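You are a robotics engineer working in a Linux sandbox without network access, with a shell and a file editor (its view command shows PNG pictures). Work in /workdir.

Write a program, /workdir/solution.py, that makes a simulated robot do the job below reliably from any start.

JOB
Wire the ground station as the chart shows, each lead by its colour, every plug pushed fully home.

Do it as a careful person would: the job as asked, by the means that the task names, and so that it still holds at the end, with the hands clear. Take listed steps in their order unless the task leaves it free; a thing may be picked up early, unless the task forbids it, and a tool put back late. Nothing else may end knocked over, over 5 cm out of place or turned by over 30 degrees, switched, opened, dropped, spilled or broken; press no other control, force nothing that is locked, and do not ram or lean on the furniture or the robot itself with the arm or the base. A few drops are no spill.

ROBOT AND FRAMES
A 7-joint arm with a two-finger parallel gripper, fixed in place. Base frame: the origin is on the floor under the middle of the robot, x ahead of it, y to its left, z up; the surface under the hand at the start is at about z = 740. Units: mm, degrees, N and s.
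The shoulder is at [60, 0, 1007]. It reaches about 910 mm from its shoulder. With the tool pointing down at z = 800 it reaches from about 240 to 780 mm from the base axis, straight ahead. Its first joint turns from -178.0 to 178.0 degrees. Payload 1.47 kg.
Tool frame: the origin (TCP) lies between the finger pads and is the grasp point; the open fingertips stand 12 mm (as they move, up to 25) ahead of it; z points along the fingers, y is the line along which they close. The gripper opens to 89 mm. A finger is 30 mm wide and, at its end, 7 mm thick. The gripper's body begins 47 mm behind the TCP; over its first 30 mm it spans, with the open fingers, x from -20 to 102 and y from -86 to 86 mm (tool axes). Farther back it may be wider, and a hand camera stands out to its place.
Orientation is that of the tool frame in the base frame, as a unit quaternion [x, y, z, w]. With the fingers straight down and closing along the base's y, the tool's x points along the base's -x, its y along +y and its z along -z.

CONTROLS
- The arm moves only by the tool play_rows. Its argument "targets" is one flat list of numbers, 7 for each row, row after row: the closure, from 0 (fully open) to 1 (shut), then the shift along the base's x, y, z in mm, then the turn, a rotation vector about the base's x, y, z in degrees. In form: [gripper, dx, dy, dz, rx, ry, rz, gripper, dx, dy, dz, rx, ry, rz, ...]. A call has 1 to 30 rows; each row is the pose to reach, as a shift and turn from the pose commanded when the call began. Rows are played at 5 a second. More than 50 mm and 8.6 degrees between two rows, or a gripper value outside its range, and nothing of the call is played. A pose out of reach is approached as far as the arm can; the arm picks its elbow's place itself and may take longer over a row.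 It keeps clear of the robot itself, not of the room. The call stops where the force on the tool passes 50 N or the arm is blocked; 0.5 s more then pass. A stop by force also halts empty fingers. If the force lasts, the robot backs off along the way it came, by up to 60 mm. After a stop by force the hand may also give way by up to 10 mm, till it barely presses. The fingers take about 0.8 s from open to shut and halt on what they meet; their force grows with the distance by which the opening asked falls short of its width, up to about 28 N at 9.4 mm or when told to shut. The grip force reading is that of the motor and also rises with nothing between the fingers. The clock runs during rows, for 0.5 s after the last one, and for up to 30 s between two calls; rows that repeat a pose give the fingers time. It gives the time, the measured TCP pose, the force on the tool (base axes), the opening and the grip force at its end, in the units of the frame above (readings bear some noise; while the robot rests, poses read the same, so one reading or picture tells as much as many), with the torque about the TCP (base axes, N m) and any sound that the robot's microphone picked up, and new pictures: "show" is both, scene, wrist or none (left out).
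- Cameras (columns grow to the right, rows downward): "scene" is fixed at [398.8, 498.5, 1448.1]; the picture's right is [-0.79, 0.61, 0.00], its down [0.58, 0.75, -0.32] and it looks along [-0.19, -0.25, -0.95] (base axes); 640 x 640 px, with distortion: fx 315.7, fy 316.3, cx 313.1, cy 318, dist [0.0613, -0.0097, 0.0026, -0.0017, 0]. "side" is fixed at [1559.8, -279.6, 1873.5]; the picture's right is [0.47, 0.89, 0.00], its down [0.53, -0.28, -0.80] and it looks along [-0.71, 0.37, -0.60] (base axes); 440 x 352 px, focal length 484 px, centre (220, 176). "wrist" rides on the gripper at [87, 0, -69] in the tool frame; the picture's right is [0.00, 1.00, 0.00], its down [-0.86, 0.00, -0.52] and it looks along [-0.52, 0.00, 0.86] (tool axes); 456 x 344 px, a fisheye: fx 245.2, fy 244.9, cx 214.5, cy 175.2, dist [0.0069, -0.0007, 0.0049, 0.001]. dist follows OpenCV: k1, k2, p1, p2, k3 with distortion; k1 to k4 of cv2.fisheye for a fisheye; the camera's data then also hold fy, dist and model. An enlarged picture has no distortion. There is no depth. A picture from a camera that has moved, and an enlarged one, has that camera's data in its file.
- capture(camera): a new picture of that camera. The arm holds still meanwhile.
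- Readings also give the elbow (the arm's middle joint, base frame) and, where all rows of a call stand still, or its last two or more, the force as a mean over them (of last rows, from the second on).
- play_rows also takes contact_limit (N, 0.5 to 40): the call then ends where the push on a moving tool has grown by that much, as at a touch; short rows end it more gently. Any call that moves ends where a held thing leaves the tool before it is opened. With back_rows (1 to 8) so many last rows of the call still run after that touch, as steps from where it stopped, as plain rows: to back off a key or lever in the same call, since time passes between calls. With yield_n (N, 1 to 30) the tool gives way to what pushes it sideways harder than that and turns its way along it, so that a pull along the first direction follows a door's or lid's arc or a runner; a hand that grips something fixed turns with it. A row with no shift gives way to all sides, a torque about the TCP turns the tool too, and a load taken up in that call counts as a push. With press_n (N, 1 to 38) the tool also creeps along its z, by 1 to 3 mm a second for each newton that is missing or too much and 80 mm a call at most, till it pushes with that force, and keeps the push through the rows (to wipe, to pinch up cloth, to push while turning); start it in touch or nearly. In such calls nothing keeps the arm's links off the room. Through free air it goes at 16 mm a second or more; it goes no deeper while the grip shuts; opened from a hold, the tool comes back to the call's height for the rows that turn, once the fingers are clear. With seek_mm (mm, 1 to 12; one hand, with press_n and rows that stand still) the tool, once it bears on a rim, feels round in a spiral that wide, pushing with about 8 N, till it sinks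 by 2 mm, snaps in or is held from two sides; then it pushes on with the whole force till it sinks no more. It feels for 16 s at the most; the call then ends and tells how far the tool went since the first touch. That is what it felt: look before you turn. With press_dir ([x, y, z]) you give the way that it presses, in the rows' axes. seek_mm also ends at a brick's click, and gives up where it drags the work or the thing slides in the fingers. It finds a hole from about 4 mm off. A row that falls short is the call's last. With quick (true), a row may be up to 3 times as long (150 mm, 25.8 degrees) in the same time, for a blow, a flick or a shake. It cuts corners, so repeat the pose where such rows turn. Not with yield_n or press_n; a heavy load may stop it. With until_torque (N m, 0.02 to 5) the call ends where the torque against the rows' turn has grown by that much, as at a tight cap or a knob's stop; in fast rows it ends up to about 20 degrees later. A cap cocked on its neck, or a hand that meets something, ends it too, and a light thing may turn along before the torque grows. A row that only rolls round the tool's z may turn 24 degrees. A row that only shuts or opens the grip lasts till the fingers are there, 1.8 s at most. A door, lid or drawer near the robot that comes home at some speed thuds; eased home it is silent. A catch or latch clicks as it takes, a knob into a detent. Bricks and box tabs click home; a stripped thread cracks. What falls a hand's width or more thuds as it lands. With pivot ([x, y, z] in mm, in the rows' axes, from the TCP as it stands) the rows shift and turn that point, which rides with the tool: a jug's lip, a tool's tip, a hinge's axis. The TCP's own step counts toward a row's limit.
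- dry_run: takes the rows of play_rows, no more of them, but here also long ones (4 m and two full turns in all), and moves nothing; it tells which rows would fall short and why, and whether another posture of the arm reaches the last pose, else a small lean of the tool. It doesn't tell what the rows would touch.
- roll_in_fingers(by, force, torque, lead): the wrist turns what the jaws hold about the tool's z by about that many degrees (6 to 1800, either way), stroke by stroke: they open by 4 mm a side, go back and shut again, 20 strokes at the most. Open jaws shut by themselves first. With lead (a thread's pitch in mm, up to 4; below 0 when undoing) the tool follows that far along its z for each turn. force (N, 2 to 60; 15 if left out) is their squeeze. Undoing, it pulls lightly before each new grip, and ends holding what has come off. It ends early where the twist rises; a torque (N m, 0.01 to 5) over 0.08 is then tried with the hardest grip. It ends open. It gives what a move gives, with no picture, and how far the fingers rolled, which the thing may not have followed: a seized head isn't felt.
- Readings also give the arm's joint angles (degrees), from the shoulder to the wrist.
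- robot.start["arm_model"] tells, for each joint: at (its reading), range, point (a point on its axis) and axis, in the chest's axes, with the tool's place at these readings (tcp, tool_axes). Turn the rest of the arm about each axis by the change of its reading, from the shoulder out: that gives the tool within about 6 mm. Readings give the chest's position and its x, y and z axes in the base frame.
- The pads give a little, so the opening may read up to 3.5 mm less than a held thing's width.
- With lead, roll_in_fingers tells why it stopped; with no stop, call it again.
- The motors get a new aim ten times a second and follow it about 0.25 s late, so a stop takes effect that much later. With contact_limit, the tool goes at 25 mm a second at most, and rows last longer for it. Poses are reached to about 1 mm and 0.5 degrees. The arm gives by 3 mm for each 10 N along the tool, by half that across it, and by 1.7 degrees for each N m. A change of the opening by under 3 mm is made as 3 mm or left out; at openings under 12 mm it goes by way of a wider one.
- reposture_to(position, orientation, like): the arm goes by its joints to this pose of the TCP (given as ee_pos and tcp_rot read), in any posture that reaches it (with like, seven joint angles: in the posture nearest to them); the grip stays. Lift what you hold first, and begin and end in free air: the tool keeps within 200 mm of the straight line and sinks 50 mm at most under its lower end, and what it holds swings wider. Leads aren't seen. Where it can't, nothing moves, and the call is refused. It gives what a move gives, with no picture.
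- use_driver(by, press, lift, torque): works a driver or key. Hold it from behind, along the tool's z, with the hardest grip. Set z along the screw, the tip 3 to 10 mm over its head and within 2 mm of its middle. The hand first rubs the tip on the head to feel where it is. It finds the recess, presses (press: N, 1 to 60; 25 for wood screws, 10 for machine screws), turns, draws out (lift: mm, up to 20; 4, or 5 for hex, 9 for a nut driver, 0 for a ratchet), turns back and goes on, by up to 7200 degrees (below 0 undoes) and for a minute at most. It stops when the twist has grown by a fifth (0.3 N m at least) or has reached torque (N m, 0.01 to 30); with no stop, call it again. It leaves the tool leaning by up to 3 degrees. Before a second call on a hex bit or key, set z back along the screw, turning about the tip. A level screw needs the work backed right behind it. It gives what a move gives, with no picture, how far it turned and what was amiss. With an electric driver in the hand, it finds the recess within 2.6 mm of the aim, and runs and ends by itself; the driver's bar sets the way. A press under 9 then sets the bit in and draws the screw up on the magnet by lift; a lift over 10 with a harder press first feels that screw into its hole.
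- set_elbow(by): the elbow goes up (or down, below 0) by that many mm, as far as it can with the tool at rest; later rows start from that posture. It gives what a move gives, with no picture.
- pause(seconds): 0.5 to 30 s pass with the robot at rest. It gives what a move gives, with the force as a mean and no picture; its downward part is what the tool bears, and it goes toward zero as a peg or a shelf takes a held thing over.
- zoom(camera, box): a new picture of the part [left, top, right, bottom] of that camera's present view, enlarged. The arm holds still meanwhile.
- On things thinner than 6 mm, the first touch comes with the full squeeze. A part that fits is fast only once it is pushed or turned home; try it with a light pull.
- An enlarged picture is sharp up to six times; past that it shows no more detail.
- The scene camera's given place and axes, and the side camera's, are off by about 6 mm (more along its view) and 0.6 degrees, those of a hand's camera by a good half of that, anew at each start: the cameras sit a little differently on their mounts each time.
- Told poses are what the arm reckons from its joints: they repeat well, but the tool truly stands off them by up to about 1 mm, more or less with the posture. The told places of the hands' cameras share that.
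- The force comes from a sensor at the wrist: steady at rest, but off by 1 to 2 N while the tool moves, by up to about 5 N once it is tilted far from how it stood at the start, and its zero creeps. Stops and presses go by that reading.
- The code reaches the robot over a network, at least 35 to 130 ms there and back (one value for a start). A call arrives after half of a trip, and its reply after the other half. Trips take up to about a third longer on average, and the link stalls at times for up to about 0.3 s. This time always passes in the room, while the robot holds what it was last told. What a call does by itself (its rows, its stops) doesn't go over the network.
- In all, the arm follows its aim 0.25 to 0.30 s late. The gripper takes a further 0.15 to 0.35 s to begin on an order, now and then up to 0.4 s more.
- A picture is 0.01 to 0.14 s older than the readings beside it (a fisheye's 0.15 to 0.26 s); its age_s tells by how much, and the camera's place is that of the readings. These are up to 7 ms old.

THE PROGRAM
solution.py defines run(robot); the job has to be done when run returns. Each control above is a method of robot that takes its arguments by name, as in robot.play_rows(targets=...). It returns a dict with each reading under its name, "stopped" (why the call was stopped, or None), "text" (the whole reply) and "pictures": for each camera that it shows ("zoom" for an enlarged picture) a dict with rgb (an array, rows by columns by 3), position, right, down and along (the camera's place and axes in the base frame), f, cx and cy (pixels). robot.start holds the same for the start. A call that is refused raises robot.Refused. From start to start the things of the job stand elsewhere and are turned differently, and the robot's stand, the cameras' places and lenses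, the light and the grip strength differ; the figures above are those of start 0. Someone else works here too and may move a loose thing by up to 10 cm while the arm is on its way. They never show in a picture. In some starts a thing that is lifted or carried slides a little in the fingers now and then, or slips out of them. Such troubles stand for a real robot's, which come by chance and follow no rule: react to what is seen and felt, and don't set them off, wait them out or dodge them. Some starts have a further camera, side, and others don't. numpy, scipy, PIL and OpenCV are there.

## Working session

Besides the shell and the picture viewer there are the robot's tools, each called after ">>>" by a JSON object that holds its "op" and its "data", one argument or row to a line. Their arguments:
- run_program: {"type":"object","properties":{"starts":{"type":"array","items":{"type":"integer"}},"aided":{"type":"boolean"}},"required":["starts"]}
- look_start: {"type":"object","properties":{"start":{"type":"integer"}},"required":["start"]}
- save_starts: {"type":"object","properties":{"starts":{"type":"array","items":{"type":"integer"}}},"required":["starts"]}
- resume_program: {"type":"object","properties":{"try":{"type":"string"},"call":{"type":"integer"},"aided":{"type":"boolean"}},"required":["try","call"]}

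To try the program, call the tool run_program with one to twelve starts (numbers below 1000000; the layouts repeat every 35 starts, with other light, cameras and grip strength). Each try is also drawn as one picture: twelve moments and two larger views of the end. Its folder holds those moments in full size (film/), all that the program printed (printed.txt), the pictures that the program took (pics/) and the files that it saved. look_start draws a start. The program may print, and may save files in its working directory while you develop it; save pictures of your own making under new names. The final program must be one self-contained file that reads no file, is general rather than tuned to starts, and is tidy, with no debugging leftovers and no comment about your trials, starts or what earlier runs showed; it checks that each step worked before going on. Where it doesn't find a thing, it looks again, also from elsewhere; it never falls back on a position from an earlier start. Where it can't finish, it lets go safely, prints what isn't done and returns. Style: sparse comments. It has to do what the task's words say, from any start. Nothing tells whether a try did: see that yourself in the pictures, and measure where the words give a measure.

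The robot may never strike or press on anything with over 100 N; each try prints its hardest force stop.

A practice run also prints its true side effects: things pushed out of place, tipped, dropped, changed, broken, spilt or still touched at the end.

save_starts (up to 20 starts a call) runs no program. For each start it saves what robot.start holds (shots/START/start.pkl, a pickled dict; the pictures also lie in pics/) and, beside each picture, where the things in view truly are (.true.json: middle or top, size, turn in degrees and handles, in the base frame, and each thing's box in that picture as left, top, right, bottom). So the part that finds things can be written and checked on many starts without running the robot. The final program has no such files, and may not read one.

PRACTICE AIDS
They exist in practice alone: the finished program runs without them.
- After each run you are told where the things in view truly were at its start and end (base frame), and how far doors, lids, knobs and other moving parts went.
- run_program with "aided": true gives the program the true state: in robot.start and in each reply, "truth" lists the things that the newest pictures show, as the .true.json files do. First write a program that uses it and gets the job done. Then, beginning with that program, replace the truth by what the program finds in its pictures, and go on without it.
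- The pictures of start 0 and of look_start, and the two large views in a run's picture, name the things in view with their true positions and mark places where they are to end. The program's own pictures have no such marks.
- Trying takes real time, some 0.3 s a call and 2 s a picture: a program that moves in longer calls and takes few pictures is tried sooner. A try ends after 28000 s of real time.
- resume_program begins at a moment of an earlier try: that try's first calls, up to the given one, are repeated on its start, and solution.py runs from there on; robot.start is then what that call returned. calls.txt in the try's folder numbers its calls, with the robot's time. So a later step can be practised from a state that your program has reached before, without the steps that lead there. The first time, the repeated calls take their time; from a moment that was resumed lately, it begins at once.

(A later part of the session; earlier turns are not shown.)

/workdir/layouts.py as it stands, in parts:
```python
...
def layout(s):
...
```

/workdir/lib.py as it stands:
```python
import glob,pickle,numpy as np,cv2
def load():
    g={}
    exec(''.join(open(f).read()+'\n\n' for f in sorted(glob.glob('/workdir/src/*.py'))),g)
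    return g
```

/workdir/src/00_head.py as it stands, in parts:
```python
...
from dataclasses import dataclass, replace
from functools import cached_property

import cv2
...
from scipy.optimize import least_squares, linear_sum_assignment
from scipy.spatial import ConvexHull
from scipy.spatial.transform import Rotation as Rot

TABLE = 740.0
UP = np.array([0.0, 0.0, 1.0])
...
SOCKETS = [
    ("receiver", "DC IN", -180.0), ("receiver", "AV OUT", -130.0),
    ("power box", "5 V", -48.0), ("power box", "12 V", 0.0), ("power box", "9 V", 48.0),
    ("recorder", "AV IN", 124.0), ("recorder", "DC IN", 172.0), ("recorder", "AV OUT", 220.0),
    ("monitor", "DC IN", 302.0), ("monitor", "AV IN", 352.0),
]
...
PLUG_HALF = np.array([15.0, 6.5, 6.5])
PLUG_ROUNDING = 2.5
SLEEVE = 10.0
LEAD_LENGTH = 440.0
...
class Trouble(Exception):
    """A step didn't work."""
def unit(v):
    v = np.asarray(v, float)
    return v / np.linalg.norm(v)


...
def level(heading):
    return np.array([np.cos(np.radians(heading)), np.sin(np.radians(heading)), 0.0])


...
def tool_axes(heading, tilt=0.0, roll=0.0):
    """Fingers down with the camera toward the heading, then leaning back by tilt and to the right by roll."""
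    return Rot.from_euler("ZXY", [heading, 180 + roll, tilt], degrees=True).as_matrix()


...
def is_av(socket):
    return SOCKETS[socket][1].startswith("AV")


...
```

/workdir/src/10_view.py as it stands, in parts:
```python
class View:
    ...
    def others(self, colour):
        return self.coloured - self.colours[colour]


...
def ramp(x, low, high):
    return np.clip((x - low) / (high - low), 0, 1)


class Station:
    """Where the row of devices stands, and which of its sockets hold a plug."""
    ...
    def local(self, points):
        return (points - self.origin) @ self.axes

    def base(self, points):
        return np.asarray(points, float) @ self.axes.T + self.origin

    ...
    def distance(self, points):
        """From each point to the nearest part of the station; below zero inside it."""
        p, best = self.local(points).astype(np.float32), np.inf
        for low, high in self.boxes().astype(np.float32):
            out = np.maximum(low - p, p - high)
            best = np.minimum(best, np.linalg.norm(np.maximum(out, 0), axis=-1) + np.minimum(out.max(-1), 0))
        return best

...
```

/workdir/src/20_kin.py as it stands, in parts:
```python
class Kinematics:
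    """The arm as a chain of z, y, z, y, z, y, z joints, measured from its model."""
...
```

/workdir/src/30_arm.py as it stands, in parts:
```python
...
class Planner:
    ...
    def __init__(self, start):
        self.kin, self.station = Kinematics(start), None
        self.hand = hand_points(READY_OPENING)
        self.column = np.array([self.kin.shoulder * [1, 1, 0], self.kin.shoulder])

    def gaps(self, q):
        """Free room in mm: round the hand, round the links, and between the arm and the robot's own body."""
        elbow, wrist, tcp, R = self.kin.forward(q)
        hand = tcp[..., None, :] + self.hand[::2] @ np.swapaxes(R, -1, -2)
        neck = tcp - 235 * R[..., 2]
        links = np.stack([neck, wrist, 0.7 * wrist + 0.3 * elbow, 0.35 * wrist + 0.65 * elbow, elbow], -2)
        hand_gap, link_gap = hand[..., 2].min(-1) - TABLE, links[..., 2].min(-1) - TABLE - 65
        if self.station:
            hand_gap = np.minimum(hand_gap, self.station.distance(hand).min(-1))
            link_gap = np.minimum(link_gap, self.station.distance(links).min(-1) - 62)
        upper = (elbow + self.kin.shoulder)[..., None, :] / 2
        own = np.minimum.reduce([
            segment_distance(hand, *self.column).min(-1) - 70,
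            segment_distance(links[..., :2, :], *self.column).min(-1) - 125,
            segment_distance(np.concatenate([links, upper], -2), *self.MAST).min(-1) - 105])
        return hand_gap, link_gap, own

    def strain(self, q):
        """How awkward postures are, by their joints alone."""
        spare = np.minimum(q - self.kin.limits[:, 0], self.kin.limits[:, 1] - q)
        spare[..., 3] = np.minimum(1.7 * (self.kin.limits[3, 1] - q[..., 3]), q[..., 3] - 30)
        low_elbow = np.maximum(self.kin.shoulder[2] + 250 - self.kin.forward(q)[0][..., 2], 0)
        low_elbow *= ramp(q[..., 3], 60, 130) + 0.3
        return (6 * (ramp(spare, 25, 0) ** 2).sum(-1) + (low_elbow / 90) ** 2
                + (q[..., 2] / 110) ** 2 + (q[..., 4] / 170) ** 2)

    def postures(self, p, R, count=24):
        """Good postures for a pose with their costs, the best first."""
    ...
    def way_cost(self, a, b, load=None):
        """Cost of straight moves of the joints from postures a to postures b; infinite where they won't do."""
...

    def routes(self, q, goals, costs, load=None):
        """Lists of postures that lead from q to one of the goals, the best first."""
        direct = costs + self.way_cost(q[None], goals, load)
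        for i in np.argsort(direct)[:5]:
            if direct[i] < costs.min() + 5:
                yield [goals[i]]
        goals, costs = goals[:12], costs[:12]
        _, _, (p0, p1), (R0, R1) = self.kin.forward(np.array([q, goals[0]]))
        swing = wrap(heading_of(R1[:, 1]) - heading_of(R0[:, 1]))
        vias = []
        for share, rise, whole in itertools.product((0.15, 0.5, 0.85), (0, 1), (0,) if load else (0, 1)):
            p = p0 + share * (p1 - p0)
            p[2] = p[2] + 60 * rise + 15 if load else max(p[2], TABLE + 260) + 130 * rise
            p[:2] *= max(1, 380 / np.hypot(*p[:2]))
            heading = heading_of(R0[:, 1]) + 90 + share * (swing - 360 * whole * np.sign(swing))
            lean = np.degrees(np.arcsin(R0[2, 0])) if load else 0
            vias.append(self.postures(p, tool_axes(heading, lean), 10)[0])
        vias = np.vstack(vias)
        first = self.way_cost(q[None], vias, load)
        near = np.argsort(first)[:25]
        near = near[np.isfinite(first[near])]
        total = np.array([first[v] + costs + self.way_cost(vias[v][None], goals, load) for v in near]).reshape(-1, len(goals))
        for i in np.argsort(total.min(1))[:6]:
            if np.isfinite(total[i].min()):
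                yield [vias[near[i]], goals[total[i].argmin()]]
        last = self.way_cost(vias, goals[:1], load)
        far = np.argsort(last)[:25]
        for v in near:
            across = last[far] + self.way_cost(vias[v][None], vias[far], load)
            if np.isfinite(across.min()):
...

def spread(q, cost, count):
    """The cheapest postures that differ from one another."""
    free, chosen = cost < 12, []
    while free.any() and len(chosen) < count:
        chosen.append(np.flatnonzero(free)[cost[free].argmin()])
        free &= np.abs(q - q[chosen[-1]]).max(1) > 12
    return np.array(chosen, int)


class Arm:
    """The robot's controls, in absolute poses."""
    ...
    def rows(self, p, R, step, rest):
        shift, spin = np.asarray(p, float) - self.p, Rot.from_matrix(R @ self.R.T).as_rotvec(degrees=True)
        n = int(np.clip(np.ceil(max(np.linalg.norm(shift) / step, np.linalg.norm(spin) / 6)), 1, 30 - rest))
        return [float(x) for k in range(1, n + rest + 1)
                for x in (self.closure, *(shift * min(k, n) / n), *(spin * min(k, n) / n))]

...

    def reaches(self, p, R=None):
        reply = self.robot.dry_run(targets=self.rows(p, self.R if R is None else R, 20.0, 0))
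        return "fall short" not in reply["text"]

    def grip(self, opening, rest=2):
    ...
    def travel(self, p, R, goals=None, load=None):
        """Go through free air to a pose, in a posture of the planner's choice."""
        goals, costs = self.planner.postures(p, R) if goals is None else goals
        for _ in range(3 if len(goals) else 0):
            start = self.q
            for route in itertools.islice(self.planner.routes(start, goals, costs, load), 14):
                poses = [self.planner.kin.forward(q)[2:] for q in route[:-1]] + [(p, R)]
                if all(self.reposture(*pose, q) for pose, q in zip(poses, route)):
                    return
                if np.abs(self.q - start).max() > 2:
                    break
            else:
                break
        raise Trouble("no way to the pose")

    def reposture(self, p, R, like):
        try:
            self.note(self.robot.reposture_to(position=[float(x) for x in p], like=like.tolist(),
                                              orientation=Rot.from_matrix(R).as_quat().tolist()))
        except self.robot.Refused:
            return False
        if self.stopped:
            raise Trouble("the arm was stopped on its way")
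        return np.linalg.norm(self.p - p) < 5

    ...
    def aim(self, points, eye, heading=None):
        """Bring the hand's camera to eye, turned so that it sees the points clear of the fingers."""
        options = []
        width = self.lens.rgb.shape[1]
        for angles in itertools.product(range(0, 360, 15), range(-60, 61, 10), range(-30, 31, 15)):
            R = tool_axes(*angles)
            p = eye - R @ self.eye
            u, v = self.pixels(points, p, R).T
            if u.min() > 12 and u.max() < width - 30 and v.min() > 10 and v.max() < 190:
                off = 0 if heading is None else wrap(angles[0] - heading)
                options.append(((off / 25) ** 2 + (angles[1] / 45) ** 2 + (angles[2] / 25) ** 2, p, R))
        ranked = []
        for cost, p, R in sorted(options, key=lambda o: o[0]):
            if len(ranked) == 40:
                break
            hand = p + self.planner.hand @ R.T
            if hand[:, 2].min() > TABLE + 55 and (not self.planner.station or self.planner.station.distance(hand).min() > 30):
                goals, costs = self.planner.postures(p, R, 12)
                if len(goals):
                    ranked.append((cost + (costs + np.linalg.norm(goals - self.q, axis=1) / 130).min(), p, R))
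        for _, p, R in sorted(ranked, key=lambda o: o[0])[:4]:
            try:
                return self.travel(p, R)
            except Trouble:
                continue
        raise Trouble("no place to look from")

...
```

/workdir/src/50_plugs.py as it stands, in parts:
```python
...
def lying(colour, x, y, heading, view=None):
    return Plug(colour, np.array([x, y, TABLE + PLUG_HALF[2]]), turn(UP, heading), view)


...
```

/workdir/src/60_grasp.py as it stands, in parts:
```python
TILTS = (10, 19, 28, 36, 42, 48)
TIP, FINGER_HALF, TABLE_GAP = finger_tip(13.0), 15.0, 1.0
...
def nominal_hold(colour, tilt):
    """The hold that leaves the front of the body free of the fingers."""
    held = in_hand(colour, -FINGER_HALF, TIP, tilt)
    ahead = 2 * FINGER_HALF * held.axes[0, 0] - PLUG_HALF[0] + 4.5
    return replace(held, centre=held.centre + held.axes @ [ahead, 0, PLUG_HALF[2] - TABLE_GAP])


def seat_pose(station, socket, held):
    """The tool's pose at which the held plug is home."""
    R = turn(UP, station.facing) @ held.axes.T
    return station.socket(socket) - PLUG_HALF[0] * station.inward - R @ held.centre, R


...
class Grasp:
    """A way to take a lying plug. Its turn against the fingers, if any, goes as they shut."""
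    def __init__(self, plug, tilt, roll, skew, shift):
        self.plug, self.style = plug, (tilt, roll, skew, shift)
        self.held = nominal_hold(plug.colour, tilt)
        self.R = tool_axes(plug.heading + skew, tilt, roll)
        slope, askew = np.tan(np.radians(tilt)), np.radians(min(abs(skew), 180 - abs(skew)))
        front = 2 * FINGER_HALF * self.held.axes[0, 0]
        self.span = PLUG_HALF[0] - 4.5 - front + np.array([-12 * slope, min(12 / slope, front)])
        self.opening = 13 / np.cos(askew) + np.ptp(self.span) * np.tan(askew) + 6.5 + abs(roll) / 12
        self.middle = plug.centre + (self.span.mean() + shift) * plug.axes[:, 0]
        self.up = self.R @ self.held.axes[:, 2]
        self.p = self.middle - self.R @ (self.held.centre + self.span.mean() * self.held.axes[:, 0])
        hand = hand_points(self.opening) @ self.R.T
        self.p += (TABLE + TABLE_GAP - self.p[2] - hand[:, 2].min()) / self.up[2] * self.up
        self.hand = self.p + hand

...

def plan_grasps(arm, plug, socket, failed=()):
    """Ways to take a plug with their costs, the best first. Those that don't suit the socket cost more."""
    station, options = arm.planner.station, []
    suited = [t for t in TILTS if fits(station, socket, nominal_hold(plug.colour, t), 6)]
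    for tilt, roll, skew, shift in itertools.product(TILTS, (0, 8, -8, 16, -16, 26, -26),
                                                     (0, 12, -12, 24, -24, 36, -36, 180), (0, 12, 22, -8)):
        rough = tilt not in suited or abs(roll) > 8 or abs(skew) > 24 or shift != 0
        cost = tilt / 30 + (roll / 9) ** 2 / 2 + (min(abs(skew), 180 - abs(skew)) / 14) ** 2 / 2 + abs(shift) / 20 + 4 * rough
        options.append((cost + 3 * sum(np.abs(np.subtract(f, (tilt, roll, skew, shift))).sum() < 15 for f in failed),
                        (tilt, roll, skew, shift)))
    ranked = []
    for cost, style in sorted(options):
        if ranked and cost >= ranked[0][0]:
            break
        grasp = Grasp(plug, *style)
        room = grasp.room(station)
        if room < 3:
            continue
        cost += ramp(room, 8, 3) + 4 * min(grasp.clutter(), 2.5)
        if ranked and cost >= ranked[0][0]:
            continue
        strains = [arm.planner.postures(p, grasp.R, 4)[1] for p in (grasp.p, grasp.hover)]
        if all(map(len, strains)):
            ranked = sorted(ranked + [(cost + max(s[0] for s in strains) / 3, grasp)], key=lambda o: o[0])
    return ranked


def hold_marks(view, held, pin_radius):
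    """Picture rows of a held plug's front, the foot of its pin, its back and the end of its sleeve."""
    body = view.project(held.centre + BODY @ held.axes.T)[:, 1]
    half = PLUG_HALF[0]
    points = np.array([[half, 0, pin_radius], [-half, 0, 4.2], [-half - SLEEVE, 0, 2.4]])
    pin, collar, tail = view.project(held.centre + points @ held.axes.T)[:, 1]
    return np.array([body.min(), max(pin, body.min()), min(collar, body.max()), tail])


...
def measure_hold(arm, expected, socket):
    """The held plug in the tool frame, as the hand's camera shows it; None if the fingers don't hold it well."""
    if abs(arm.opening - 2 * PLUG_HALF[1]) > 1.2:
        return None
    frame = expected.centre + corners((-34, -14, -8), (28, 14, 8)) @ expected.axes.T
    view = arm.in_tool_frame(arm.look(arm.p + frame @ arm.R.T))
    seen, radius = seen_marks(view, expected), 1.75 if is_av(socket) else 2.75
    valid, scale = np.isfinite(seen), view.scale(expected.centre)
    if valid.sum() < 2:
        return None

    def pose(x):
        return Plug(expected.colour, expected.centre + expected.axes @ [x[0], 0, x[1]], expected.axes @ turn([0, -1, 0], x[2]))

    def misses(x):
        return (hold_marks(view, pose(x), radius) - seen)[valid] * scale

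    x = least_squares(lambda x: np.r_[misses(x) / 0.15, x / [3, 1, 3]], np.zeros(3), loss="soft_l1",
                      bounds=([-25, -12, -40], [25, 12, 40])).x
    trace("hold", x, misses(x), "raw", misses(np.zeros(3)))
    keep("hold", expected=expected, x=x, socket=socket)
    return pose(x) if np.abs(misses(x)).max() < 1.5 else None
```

```bash
cd /workdir && python3 - <<'E'
s=open('src/30_arm.py').read()
i=s.index('    def routes('); j=s.index('def spread(')
s=s[:i]+'''    def routes(self, q, goals, costs, load=None):
        """Lists of postures that lead from q to one of the goals: straight ones first, then by way of others."""
        direct = costs + self.way_cost(q[None], goals, load)
        for i in np.argsort(direct)[:4]:
            if direct[i] < costs.min() + 5:
                yield [goals[i]]
        for stops in (1, 1, 2, 2, 3, 3, 4):
            pick = self.dice.integers(min(len(goals), 12), size=700)
            t = np.linspace(0, 1, stops + 2)[:, None]
            detour = self.dice.normal(size=(len(pick), 1, 7)) + 0.4 * self.dice.normal(size=(len(pick), stops + 2, 7))
            detour *= self.dice.uniform(2, 12 if load else 35, (len(pick), 1, 1)) * np.sin(np.pi * t)
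            paths = np.clip(q + t * (goals[pick] - q)[:, None] + detour, *self.kin.limits.T)
            room = np.min(self.gaps(paths[:, 1:-1]), 0).min(1)
            total = costs[pick] + np.where(room > 25, 3 * ramp(room, 70, 25), np.inf) + self.strain(paths[:, 1:-1]).mean(1) / 3
            for k in range(stops + 1):
                alive = np.argsort(total)[:min(np.isfinite(total).sum(), 250)]
                paths, total = paths[alive], total[alive] + self.way_cost(paths[alive, k], paths[alive, k + 1], load)
            for i in np.argsort(total)[:min(np.isfinite(total).sum(), 3)]:
                yield list(paths[i, 1:])


'''+s[j:]
s=s.replace('''        self.kin, self.station = Kinematics(start), None
''','''        self.kin, self.station, self.dice = Kinematics(start), None, np.random.default_rng(0)
''')
s=s.replace("hand[..., 2].min(-1) - TABLE, links","hand[..., 2].min(-1) - TABLE - 30, links")
s=s.replace("for route in itertools.islice(self.planner.routes(start, goals, costs, load), 14):","for route in self.planner.routes(start, goals, costs, load):")
s=s.replace('''    def reaches(self, p, R=None):
        reply = self.robot.dry_run(targets=self.rows(p, self.R if R is None else R, 20.0, 0))
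        return "fall short" not in reply["text"]
''','''    def reaches(self, *poses):
        """Whether straight moves would get through these poses."""
        rows = [x for p, R in poses for x in self.rows(p, R, np.inf, 0)[-7:]]
        return "fall short" not in self.robot.dry_run(targets=rows)["text"]
''')
s=s.replace("np.linalg.norm(spin) / 6))","np.linalg.norm(spin) / 7))")
s=s.replace('''        if self.stopped:
            raise Trouble("the arm was stopped on its way")''','''        if self.stopped:
            raise Trouble(self.stopped)''')
open('src/30_arm.py','w').write(s)
E
cat > tmp/t6.py <<'E'
import sys,time; sys.path.insert(0,'/workdir')
from lib import *; from layouts import layout
G=load(); G['trace']=print
globals().update({k:v for k,v in G.items() if not k.startswith('__')})
np.set_printoptions(precision=0,suppress=True,linewidth=200)
class Rb:
    def __init__(s,n): s.start=pickle.load(open(f'shots/{n}/start.pkl','rb'))
rng=np.random.default_rng(1); stat={}
for s in (4,0,18,1,3):
    arm=Arm(Rb(s)); p,yaw,th=layout(s); st=Station(*p,yaw); pl=arm.planner; pl.station=st
    poses=[]
    for t in th:
        g=Grasp(lying('red',*t['centre'][:2],t['yaw']+90),rng.choice([10,28,48]),0,0,0)
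        if g.room(st)>3: poses.append((g.hover,g.R))
    for k in (0,3,8,9):
        p_,R=seat_pose(st,k,nominal_hold('red',{0:28,3:10}.get(k,48))); poses.append((p_-25*st.inward+65*UP,R))
    for x in (-150,290): 
        for h in (0,180,90): poses.append((st.base([x,-170,256]),tool_axes(yaw+h,20)))
    P=[pl.postures(*x) for x in poses]; P=[x for x in P if len(x[0])]
    for _ in range(25):
        a,b=rng.choice(len(P),2,replace=False); q=P[a][0][rng.integers(min(len(P[a][0]),16))]; t0=time.time()
        r=next(pl.routes(q,*P[b]),[]); stat.setdefault(len(r),[]).append(time.time()-t0)
        if not r: print(s,q,P[b][0][0])
print({k:(len(v),round(np.mean(v),2)) for k,v in stat.items()})
E
python3 tmp/t6.py
```

```text
18 [-143.  -45. -109.  115.  -41.   54.  -61.] [ 53.  14.  -3. 125. -13.  36.  65.]
18 [-150.  -12. -132.  132.    2.   43. -106.] [ 38.   9.   5. 105.  17.  53. -56.]
3 [-151.  -17. -105.  137.  -66.   23.   68.] [ 68.  18.  -3. 119. -13.  41.  80.]
3 [-157.  -32.  -96.  135.  -79.   36.   74.] [ 68.  18.  -3. 119. -13.  41.  80.]
{2: (47, np.float64(0.27)), 1: (72, np.float64(0.01)), 4: (1, np.float64(0.83)), 0: (4, np.float64(0.86)), 3: (1, np.float64(0.31))}
```

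```bash
cd /workdir && python3 - <<'E'
s=open('src/30_arm.py').read()
s=s.replace("+ (q[..., 2] / 110) ** 2 +","+ (q[..., 2] / 80) ** 4 + (q[..., 2] / 120) ** 2 +")
open('src/30_arm.py','w').write(s)
s=open('src/00_head.py').read()
s=s.replace("from functools import cached_property\n","from functools import cache, cached_property\n").replace("PLUG_ROUNDING = 2.5","PLUG_ROUNDING = 2.75")
s=s.replace("from scipy.spatial import ConvexHull\n","from scipy.spatial import ConvexHull, distance\n")
open('src/00_head.py','w').write(s)
s=open('src/60_grasp.py').read()
s=s.replace("1.75 if is_av(socket) else 2.75","1.4 if is_av(socket) else 2.35").replace("[-half - SLEEVE, 0, 2.4]","[-half - SLEEVE, 0, 2.5]")
s=s.replace("TILTS = (10, 19, 28, 36, 42, 48)","TILTS = (10, 19, 28, 37, 47)")
s=s.replace("(0, 12, 22, -8))","(0, 12, 22, -8, -17))")
s=s.replace('''    if abs(arm.opening - 2 * PLUG_HALF[1]) > 1.2:''','''    if abs(arm.opening - 2 * PLUG_HALF[1]) > 0.7:''')
s=s.replace('''    ranked = []
    for cost, style in sorted(options):
        if ranked and cost >= ranked[0][0]:
            break
''','''    best = None
    for cost, style in sorted(options):
        if best and cost >= best.cost:
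            break
''').replace('''        if ranked and cost >= ranked[0][0]:
            continue
''','''        if best and cost >= best.cost:
            continue
''').replace('''            ranked = sorted(ranked + [(cost + max(s[0] for s in strains) / 3, grasp)], key=lambda o: o[0])
    return ranked
''','''            grasp.cost = cost + max(s[0] for s in strains) / 3
            best = min(best or grasp, grasp, key=lambda g: g.cost)
    return best
''').replace('def plan_grasps(','def plan_grasp(').replace("Ways to take a plug with their costs, the best first. Those that don't suit the socket cost more.","The best way to take a plug, or None. One that doesn't suit the socket serves to move it first.")
s=s.replace("self.plug, self.style = plug, (tilt, roll, skew, shift)","self.plug, self.style, self.cost = plug, (tilt, roll, skew, shift), np.inf")
open('src/60_grasp.py','w').write(s)
E
cat > src/65_order.py <<'E'
@dataclass
class End:
    """One end of a lead, seen from above in the station's frame: its socket, its middle, and where its pin points."""
    socket: int
    place: np.ndarray = None
    way: np.ndarray = None

    @property
    def loose(self):
        return self.place is not None

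    @property
    def tail(self):
        """Where the cable leaves the plug, and in which direction."""
        place, way = (self.place, self.way) if self.loose else ([SOCKETS[self.socket][2], -PLUG_HALF[0]], [0, 1])
        return place - np.multiply(way, PLUG_HALF[0] + SLEEVE), np.negative(way)


class Lay:
    """How a lead lies, or is expected to lie."""

    def __init__(self, *ends):
        self.ends = ends
        self.plugged = [end.socket for end in ends if not end.loose]
        (a, out), (b, back) = (end.tail for end in ends)
        t = np.linspace(0, 1, 45)[:, None]
        curves = [(1 - t) ** 3 * a + 3 * t * (1 - t) * ((1 - t) * (a + bow * out) + t * (b + bow * back)) + t ** 3 * b
                  for bow in range(40, 300, 15)]
        self.curve = min(curves, key=lambda c: abs(np.linalg.norm(np.diff(c, axis=0), axis=1).sum() - LEAD_LENGTH))

    @cached_property
    def sequels(self):
        """For each loose end, how the lead will lie once that end is plugged in and has dragged the other along."""
        lays = {}
        for end, other in (self.ends, self.ends[::-1]):
            if end.loose:
                seated = End(end.socket)
                if other.loose:
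                    pull = max(np.linalg.norm(seated.tail[0] - other.place) - LEAD_LENGTH + 23, 0)
                    toward = unit((end.place + seated.tail[0] - [0, 80]) / 2 - other.place)
                    other = replace(other, place=other.place + pull * toward)
                lays[end.socket] = end, Lay(seated, other)
        return lays

    def own_trouble(self, socket):
        """Trouble in store when one end is plugged in: it lies close to a device, or the lead is left slack."""
        end, after = self.sequels[socket]
        x, y = end.place
        slack = sum(max(LEAD_LENGTH - 40 - np.linalg.norm(e.place - after.ends[0].tail[0]), 0) for e in after.ends if e.loose)
        return (-240 < x < 460) * (3 * ramp(y, -45, -25) + 8 * ramp(y, -25, -12)) + (slack / 70) ** 2

    @cache
    def trouble_from(self, other, socket):
        """Trouble that another lead makes: its plugs stand over this end, or its cable lies on it or may be caught."""
        end, _ = self.sequels[socket]
        gap = np.linalg.norm(other.curve - end.place + 3 * end.way, axis=1).min()
        if not other.plugged:
            return 2 * ramp(gap, 22, 10) * bool(self.plugged)
        over = max(ramp(abs(end.place[0] - SOCKETS[s][2]), 65, 35) for s in other.plugged) * ramp(end.place[1], -90, -60)
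        moving = self.curve[np.linalg.norm(self.curve - end.place, axis=1) < (330 if self.plugged else 220)]
        caught = distance.cdist(moving, other.curve).min() < 9
        return 10 * over + 5 * ramp(gap, 50, 15) + caught * (0.6 if len(other.plugged) == 2 else 2.5) + 0.5 * (len(other.plugged) == 1)


def advance(lays, lay, socket):
    return tuple(lay.sequels[socket][1] if other is lay else other for other in lays)


def step_trouble(lays, lay, socket):
    return lay.own_trouble(socket) + sum(lay.trouble_from(other, socket) for other in lays if other is not lay)


def trouble_ahead(lays, known):
    """The least trouble with which all leads can be plugged in from here on."""
    key = tuple(tuple(lay.plugged) for lay in lays)
    if key not in known:
        known[key] = min((step_trouble(lays, lay, socket) + trouble_ahead(advance(lays, lay, socket), known)
                          for lay in lays for socket in lay.sequels), default=0)
    return known[key]
E
cat > tmp/t7.py <<'E'
import sys,time; sys.path.insert(0,'/workdir')
from lib import *; from layouts import layout; from mont import mont
G=load(); G['trace']=print
globals().update({k:v for k,v in G.items() if not k.startswith('__')})
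pairs={'red':[0,3],'orange':[4,8],'yellow':[1,5],'blue':[2,6],'purple':[7,9]}
for s in range(35):
    p,yaw,th=layout(s); st=Station(*p,yaw); lays=[]
    for c,ss in pairs.items():
        q=sorted([t for t in th if c in t['name']],key=lambda t:st.local(np.array(t['centre']))[0])
        lays.append(Lay(*[End(k,st.local(np.array(t['centre']))[:2],(level(t['yaw']+90)@st.axes)[:2]) for k,t in zip(ss,q)]))
    lays=tuple(lays); known={}; t0=time.time(); tot=trouble_ahead(lays,known); out=[]
    while any(l.sequels for l in lays):
        l,k=min(((l,k) for l in lays for k in l.sequels),key=lambda o:step_trouble(lays,*o)+trouble_ahead(advance(lays,*o),known))
        c=list(pairs)[lays.index(l)]; out.append('%s%s%.0f'%(c[0],'LR'[pairs[c].index(k)],step_trouble(lays,l,k))); lays=advance(lays,l,k)
    print(s,'%.1f'%tot,' '.join(out),'%.1fs'%(time.time()-t0))
E
python3 tmp/t7.py
```

```text
0 11.5 rL0 rR1 yR0 yL1 pR1 pL1 oL2 oR1 bR3 bL2 0.2s
1 16.4 rL0 rR0 yL1 yR1 pR2 pL2 oR1 oL4 bR4 bL2 0.2s
2 18.7 yL0 yR0 oL4 rL1 rR4 oR1 pR2 pL4 bR2 bL2 0.2s
3 26.8 yL0 yR1 rL0 rR1 oR0 oL6 pR7 pL2 bR9 bL2 0.2s
4 22.1 rL0 rR0 oR0 oL3 pR4 pL3 yR7 yL2 bR2 bL2 0.2s
5 28.1 oR0 oL0 pR1 pL1 yL5 bL0 bR7 yR7 rL1 rR7 0.2s
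6 18.9 pR0 pL0 yL1 yR2 bR1 bL1 rL0 rR2 oR5 oL7 0.2s
7 21.9 yL0 yR0 rL1 rR1 bR1 pR5 pL6 bL1 oR1 oL6 0.2s
8 24.7 bL1 yL0 yR0 rL1 rR1 bR1 oR1 oL7 pR5 pL8 0.2s
9 16.5 pR0 pL0 yL0 yR1 bL1 bR2 rL0 rR2 oR4 oL6 0.2s
10 17.1 yL0 yR0 rL1 rR1 pR1 pL3 oR3 bR2 oL6 bL2 0.2s
11 23.3 yL0 yR0 pR2 bR2 pL4 bL1 rL0 rR1 oR6 oL7 0.2s
12 20.3 yL0 yR0 pR1 pL2 bR4 oL5 bL4 rL0 rR2 oR2 0.2s
13 20.5 yL0 yR0 pR1 bR2 pL6 bL1 oL6 rL0 rR4 oR1 0.2s
14 26.5 yL0 yR0 oR0 oL1 rL1 rR5 bR3 bL8 pR1 pL8 0.2s
15 27.2 oR0 oL0 pR1 pL3 yL1 yR6 bL1 bR7 rL1 rR8 0.2s
16 15.2 yL0 yR0 oL4 oR1 rL1 rR1 pR2 pL3 bR2 bL2 0.2s
17 17.4 pR0 pL0 yL0 yR1 rL0 rR2 bR6 bL1 oR1 oL6 0.2s
18 19.5 pR0 oR0 oL0 pL3 yL1 bR1 yR7 bL1 rL1 rR5 0.2s
19 19.9 rL0 rR1 oR0 oL2 pR1 pL1 bR1 bL1 yR6 yL5 0.2s
20 17.5 pR0 pL0 yL0 yR1 bR1 oL4 bL4 rL2 rR3 oR2 0.2s
21 24.9 oR0 oL2 yR5 yL1 rL0 rR2 bR2 bL2 pR4 pL7 0.2s
22 30.5 rL0 pR0 rR1 pL1 bR5 bL1 oR6 oL1 yR7 yL8 0.2s
23 20.2 oR0 oL0 yR2 yL1 pR2 pL6 bR3 bL1 rL1 rR5 0.2s
24 17.7 yL0 yR0 pR1 pL1 bR6 oL4 bL1 rL1 rR3 oR1 0.2s
25 23.9 oR0 oL0 yL1 yR6 pR1 pL2 bL1 bR7 rL1 rR6 0.2s
26 13.8 yL0 yR0 pR1 pL1 rL1 oL1 rR3 oR1 bR5 bL2 0.2s
27 33.1 rL0 rR0 oR2 oL3 pR1 pL2 bR13 bL1 yR6 yL5 0.2s
28 20.6 oL1 yL0 yR0 rL0 rR1 oR1 pR2 bR7 pL6 bL2 0.2s
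29 22.2 yL0 yR0 bR1 bL1 rL1 rR1 oR1 oL7 pR2 pL9 0.2s
30 30.0 rL0 rR0 pR0 pL3 bR1 bL2 oR11 oL4 yR3 yL7 0.2s
31 19.1 yL0 yR0 pR1 pL1 oL2 bR2 bL1 oR5 rL1 rR7 0.2s
32 23.4 yL0 yR0 rL1 rR1 bR4 pR4 pL4 oL3 oR6 bL2 0.2s
33 20.8 pR0 pL2 yL0 yR1 bR5 bL1 rL1 rR4 oR1 oL6 0.2s
34 43.1 pR4 pL3 bL0 bR24 yL2 yR1 rL0 rR0 oR1 oL8 0.2s
```

```bash
cd /workdir && ls && wc -l src/*.py && cat build.sh && cat src/00_head.py src/10_view.py src/20_kin.py
```

```text
__pycache__
base.py
build.sh
cam.py
coarse.py
debug.py
exp1.py
kin.py
kin2.py
kq.py
layouts.py
lib.py
mont.py
ortho.py
pics
runs
shots
showlog.py
sl.sh
solution.py
src
start0
t.py
tmp
  109 src/00_head.py
  127 src/10_view.py
   54 src/20_kin.py
  232 src/30_arm.py
  166 src/40_station.py
   98 src/50_plugs.py
  140 src/60_grasp.py
   79 src/65_order.py
  223 src/70_job.py
 1228 total
#!/bin/bash
cd /workdir
python3 - "$@" <<'P'
import glob,sys
parts=[open(f).read().strip('\n') for f in sorted(glob.glob('src/*.py'))]+[open(f).read().strip('\n') for f in sys.argv[1:]]
open('solution.py','w').write('\n\n\n'.join(parts)+'\n')
P
python3 -m py_compile solution.py && wc -l solution.py
"""Wire the ground station as its chart shows.

The station's frame has x to the right along the fronts of the devices, y into them and z up
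from the table; its origin lies under the power box's middle socket.
"""
import itertools
from dataclasses import dataclass, replace
from functools import cache, cached_property

import cv2
import numpy as np
from scipy import ndimage
from scipy.optimize import least_squares, linear_sum_assignment
from scipy.spatial import ConvexHull, distance
from scipy.spatial.transform import Rotation as Rot

TABLE = 740.0
UP = np.array([0.0, 0.0, 1.0])

HUES = {"red": 0.0, "orange": 21.0, "yellow": 47.0, "blue": 214.0, "purple": 277.0}

# Sockets in the order in which the chart draws them: device, label, place along the front.
SOCKETS = [
    ("receiver", "DC IN", -180.0), ("receiver", "AV OUT", -130.0),
    ("power box", "5 V", -48.0), ("power box", "12 V", 0.0), ("power box", "9 V", 48.0),
    ("recorder", "AV IN", 124.0), ("recorder", "DC IN", 172.0), ("recorder", "AV OUT", 220.0),
    ("monitor", "DC IN", 302.0), ("monitor", "AV IN", 352.0),
]
SOCKET_HEIGHT = 40.0
DEVICES = {
    "receiver": [(-211, 0, 0), (-99, 72, 72)],
    "power box": [(-73, 0, 0), (73, 86, 82)],
    "recorder": [(99, 0, 0), (245, 76, 72)],
    "monitor": [(271, 0, 0), (433, 46, 182)],
}
ANTENNAS = [(-220, 38, 70), (-152, 82, 155)]
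CHART_AND_WALL = [[(-255, 118, 0), (255, 400, 200)], [(-255, 155, 200), (255, 400, 400)],
                  [(-2000, 290, 0), (2000, 400, 2000)]]
CHART_FOOT, CHART_LEAN = np.array([0.0, 124.0, 88.0]), 20.0

PLUG_HALF = np.array([15.0, 6.5, 6.5])
PLUG_ROUNDING = 2.75
SLEEVE = 10.0
LEAD_LENGTH = 440.0

FULL_OPENING = 88.8
READY_OPENING = 20.0


class Trouble(Exception):
    """A step didn't work."""


def unit(v):
    v = np.asarray(v, float)
    return v / np.linalg.norm(v)


def wrap(degrees):
    return (degrees + 180.0) % 360.0 - 180.0


def turn(axis, degrees):
    return Rot.from_rotvec(unit(axis) * degrees, degrees=True).as_matrix()


def angle_between(A, B):
    return np.degrees(Rot.from_matrix(A @ B.T).magnitude())


def level(heading):
    return np.array([np.cos(np.radians(heading)), np.sin(np.radians(heading)), 0.0])


def heading_of(v):
    return np.degrees(np.arctan2(v[..., 1], v[..., 0]))


def tool_axes(heading, tilt=0.0, roll=0.0):
    """Fingers down with the camera toward the heading, then leaning back by tilt and to the right by roll."""
    return Rot.from_euler("ZXY", [heading, 180 + roll, tilt], degrees=True).as_matrix()


def rot_y(a):
    c, s, o = np.cos(a), np.sin(a), np.zeros_like(a)
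    return np.stack([c, o, s, o, o + 1, o, -s, o, c], -1).reshape(np.shape(a) + (3, 3))


def rot_z(a):
    c, s, o = np.cos(a), np.sin(a), np.zeros_like(a)
    return np.stack([c, -s, o, s, c, o, o, o, o + 1], -1).reshape(np.shape(a) + (3, 3))


def corners(low, high):
    return np.array(list(itertools.product(*zip(low, high))), float)


def is_av(socket):
    return SOCKETS[socket][1].startswith("AV")


def pin_length(socket):
    return 14.0 if is_av(socket) else 10.0


def socket_name(socket):
    return " ".join(SOCKETS[socket][:2])


class View:
    """A picture with its camera. fix corrects the camera's mount: a shift and a turn in its own axes."""

    def __init__(self, picture, fix=np.zeros(6)):
        self.picture, self.rgb = picture, picture["rgb"]
        u, _, v = np.linalg.svd(np.array([picture[k] for k in ("right", "down", "along")], float))
        self.place = np.array(picture["position"], float) + fix[:3] @ u @ v
        self.axes = Rot.from_rotvec(fix[3:], degrees=True).as_matrix() @ u @ v
        self.focal = np.array([picture["f"], picture.get("fy", picture["f"])])
        self.centre = np.array([picture["cx"], picture["cy"]])
        self.model, self.dist = picture.get("model"), picture.get("dist")

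    def project(self, points):
        return self.pixels((np.asarray(points, float) - self.place) @ self.axes.T)

    def pixels(self, seen):
        k = self.dist
        if self.model == "fisheye":
            r = np.maximum(np.hypot(seen[..., 0], seen[..., 1]), 1e-9)
            a = np.arctan2(r, seen[..., 2])
            xy = seen[..., :2] * (a * np.polyval([*k[3::-1], 1], a * a) / r)[..., None]
        else:
            xy = np.clip(seen[..., :2] / np.maximum(seen[..., 2:], 1e-3), -1.8, 1.8)
            if self.model:
                x, y = xy[..., 0], xy[..., 1]
                r2 = x * x + y * y
                gain = np.polyval([k[4], k[1], k[0], 1], r2)
                xy = np.stack([x * gain + 2 * k[2] * x * y + k[3] * (r2 + 2 * x * x),
                               y * gain + k[2] * (r2 + 2 * y * y) + 2 * k[3] * x * y], -1)
        return xy * self.focal + self.centre

    def sample(self, image, points):
        """The image's values at a 2-D array of points; zero where they are out of the picture."""
        uv = self.project(points).astype(np.float32)
        return cv2.remap(image, uv[..., 0], uv[..., 1], cv2.INTER_LINEAR)

    def scale(self, point):
        """Millimetres to a pixel at a point."""
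        return 1 / np.linalg.norm(self.project(point + self.axes[0]) - self.project(point))

    @cached_property
    def colours(self):
        """For each lead's colour, how surely each pixel has it."""
        image = balanced(self.rgb)
        hue, saturation, value = cv2.split(cv2.cvtColor(image, cv2.COLOR_RGB2HSV))
        strength = ramp(saturation * value / (value + 0.05), 0.22, 0.46)
        off = np.array([np.abs(wrap(hue - h)) for h in HUES.values()])
        return {name: strength * (off.argmin(0) == k) * (off[k] < 32) for k, name in enumerate(HUES)}

    @cached_property
    def coloured(self):
        return sum(self.colours.values())

    def others(self, colour):
        return self.coloured - self.colours[colour]


def sheet(origin, across, down, columns, rows):
    """Points of a flat grid, rows by columns."""
    return (np.asarray(origin, float) + np.multiply.outer(np.asarray(rows, float), down)[:, None]
            + np.multiply.outer(np.asarray(columns, float), across)[None])


def white_of(rgb):
    """The colour of the picture's bright, plain surfaces."""
    px = rgb[::3, ::3].reshape(-1, 3).astype(np.float32) + 1
    top = px.max(1)
    plain = (px.min(1) > 0.55 * top) & (top < 253)
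    if plain.sum() < 50:
        return np.full(3, top.max(), np.float32)
    px = px[plain]
    return np.median(px[px.sum(1) >= np.median(px.sum(1))], 0)


def balanced(rgb, white=None):
    return cv2.GaussianBlur(rgb.astype(np.float32), (0, 0), 0.6) / (white_of(rgb) if white is None else white)


def ramp(x, low, high):
    return np.clip((x - low) / (high - low), 0, 1)


class Station:
    """Where the row of devices stands, and which of its sockets hold a plug."""

    def __init__(self, x, y, facing):
        self.origin, self.facing = np.array([x, y, TABLE]), facing
        self.axes = np.column_stack([level(facing - 90), level(facing), UP])
        self.inward = self.axes[:, 1]
        self.filled = set()

    def local(self, points):
        return (points - self.origin) @ self.axes

    def base(self, points):
        return np.asarray(points, float) @ self.axes.T + self.origin

    def socket(self, index):
        return self.base([SOCKETS[index][2], 0.0, SOCKET_HEIGHT])

    def plug_box(self, index):
        x = SOCKETS[index][2]
        return [(x - 7, -42, SOCKET_HEIGHT - 7), (x + 7, 0, SOCKET_HEIGHT + 7)]

    def boxes(self):
        return np.array([*DEVICES.values(), ANTENNAS, *CHART_AND_WALL, *map(self.plug_box, self.filled)], float)

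    def distance(self, points):
        """From each point to the nearest part of the station; below zero inside it."""
        p, best = self.local(points).astype(np.float32), np.inf
        for low, high in self.boxes().astype(np.float32):
            out = np.maximum(low - p, p - high)
            best = np.minimum(best, np.linalg.norm(np.maximum(out, 0), axis=-1) + np.minimum(out.max(-1), 0))
        return best

    def hides(self, eye, points, margin=4.0):
        """Whether the station stands between the eye and each point."""
        start = self.local(eye)
        way = self.local(points) - start + 1e-6
        hidden = np.zeros(way.shape[:-1], bool)
        for low, high in self.boxes():
            a, b = (low - margin - start) / way, (high + margin - start) / way
            enter, leave = np.minimum(a, b).max(-1), np.maximum(a, b).min(-1)
            hidden |= (enter < leave) & (enter < 1) & (leave > 0)
        return hidden


class Kinematics:
    """The arm as a chain of z, y, z, y, z, y, z joints, measured from its model."""

    def __init__(self, start):
        model = start["arm_model"]
        R, shift, points = np.eye(3), np.zeros(3), []
        for point, axis, at in zip(np.array(model["point"]), model["axis"], model["at"]):
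            points.append(R @ point + shift)
            back = Rot.from_rotvec(-unit(axis) * at, degrees=True).as_matrix()
            shift, R = shift + R @ (point - back @ point), R @ back
        flat = np.array([1.0, 0.0, 1.0])
        self.shoulder = points[1] + start["chest position"]
        self.upper = (points[3] - points[1]) * flat
        self.fore = (points[5] - points[3]) * flat
        self.hand = (R @ model["tcp"] + shift - points[5]) * flat
        self.mount = np.round(R @ np.transpose(model["tool_axes"]))
        self.limits = np.array(model["range"], float)

    def forward(self, q):
        """Elbow, wrist, TCP and tool axes for joint angles of shape (..., 7)."""
        a = np.moveaxis(np.radians(q), -1, 0)
        R3 = rot_z(a[0]) @ rot_y(a[1]) @ rot_z(a[2])
        R4 = R3 @ rot_y(a[3])
        R6 = R4 @ rot_z(a[4]) @ rot_y(a[5])
        elbow = self.shoulder + R3 @ self.upper
        wrist = elbow + R4 @ self.fore
        return elbow, wrist, wrist + R6 @ self.hand, R6 @ rot_z(a[6]) @ self.mount

    def postures(self, p, R):
        """Joint angles that reach a pose, sampled along the last joint."""
        q7 = np.radians(np.arange(*self.limits[6], 1.5))
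        R6 = R @ self.mount.T @ rot_z(-q7)
        reach = p - R6 @ self.hand - self.shoulder
        a, b = np.linalg.norm(self.upper), np.linalg.norm(self.fore)
        bend = ((reach ** 2).sum(1) - a * a - b * b) / (2 * a * b)
        q4 = np.arccos(np.clip(bend, -1, 1)) + np.arctan2(*self.upper[::2]) - np.arctan2(*self.fore[::2])
        v = rot_y(-q4) @ self.upper + self.fore
        w = np.einsum("nji,nj->ni", R6, reach)
        sine = -w[:, 1] / v[:, 0]
        ok = (np.abs(bend) < 1) & (np.abs(sine) < 1)
        q4, q7, R6, v, w, first = q4[ok], q7[ok], R6[ok], v[ok], w[ok], np.arcsin(sine[ok])
        found = []
        for q5 in (first, np.pi - first):
            q6 = np.arctan2(v[:, 0] * np.cos(q5), v[:, 2]) - np.arctan2(w[:, 0], w[:, 2])
            R3 = R6 @ rot_y(-q6) @ rot_z(-q5) @ rot_y(-q4)
            for s in (1, -1):
                found.append(np.column_stack([
                    np.arctan2(s * R3[:, 1, 2], s * R3[:, 0, 2]), s * np.arccos(np.clip(R3[:, 2, 2], -1, 1)),
                    np.arctan2(s * R3[:, 2, 1], -s * R3[:, 2, 0]), q4, q5, q6, q7]))
        q = np.degrees(np.vstack(found))
        q[:, 4:6] = (q[:, 4:6] + 180) % 360 - 180
        return q[((q > self.limits[:, 0]) & (q < self.limits[:, 1])).all(1)]
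```

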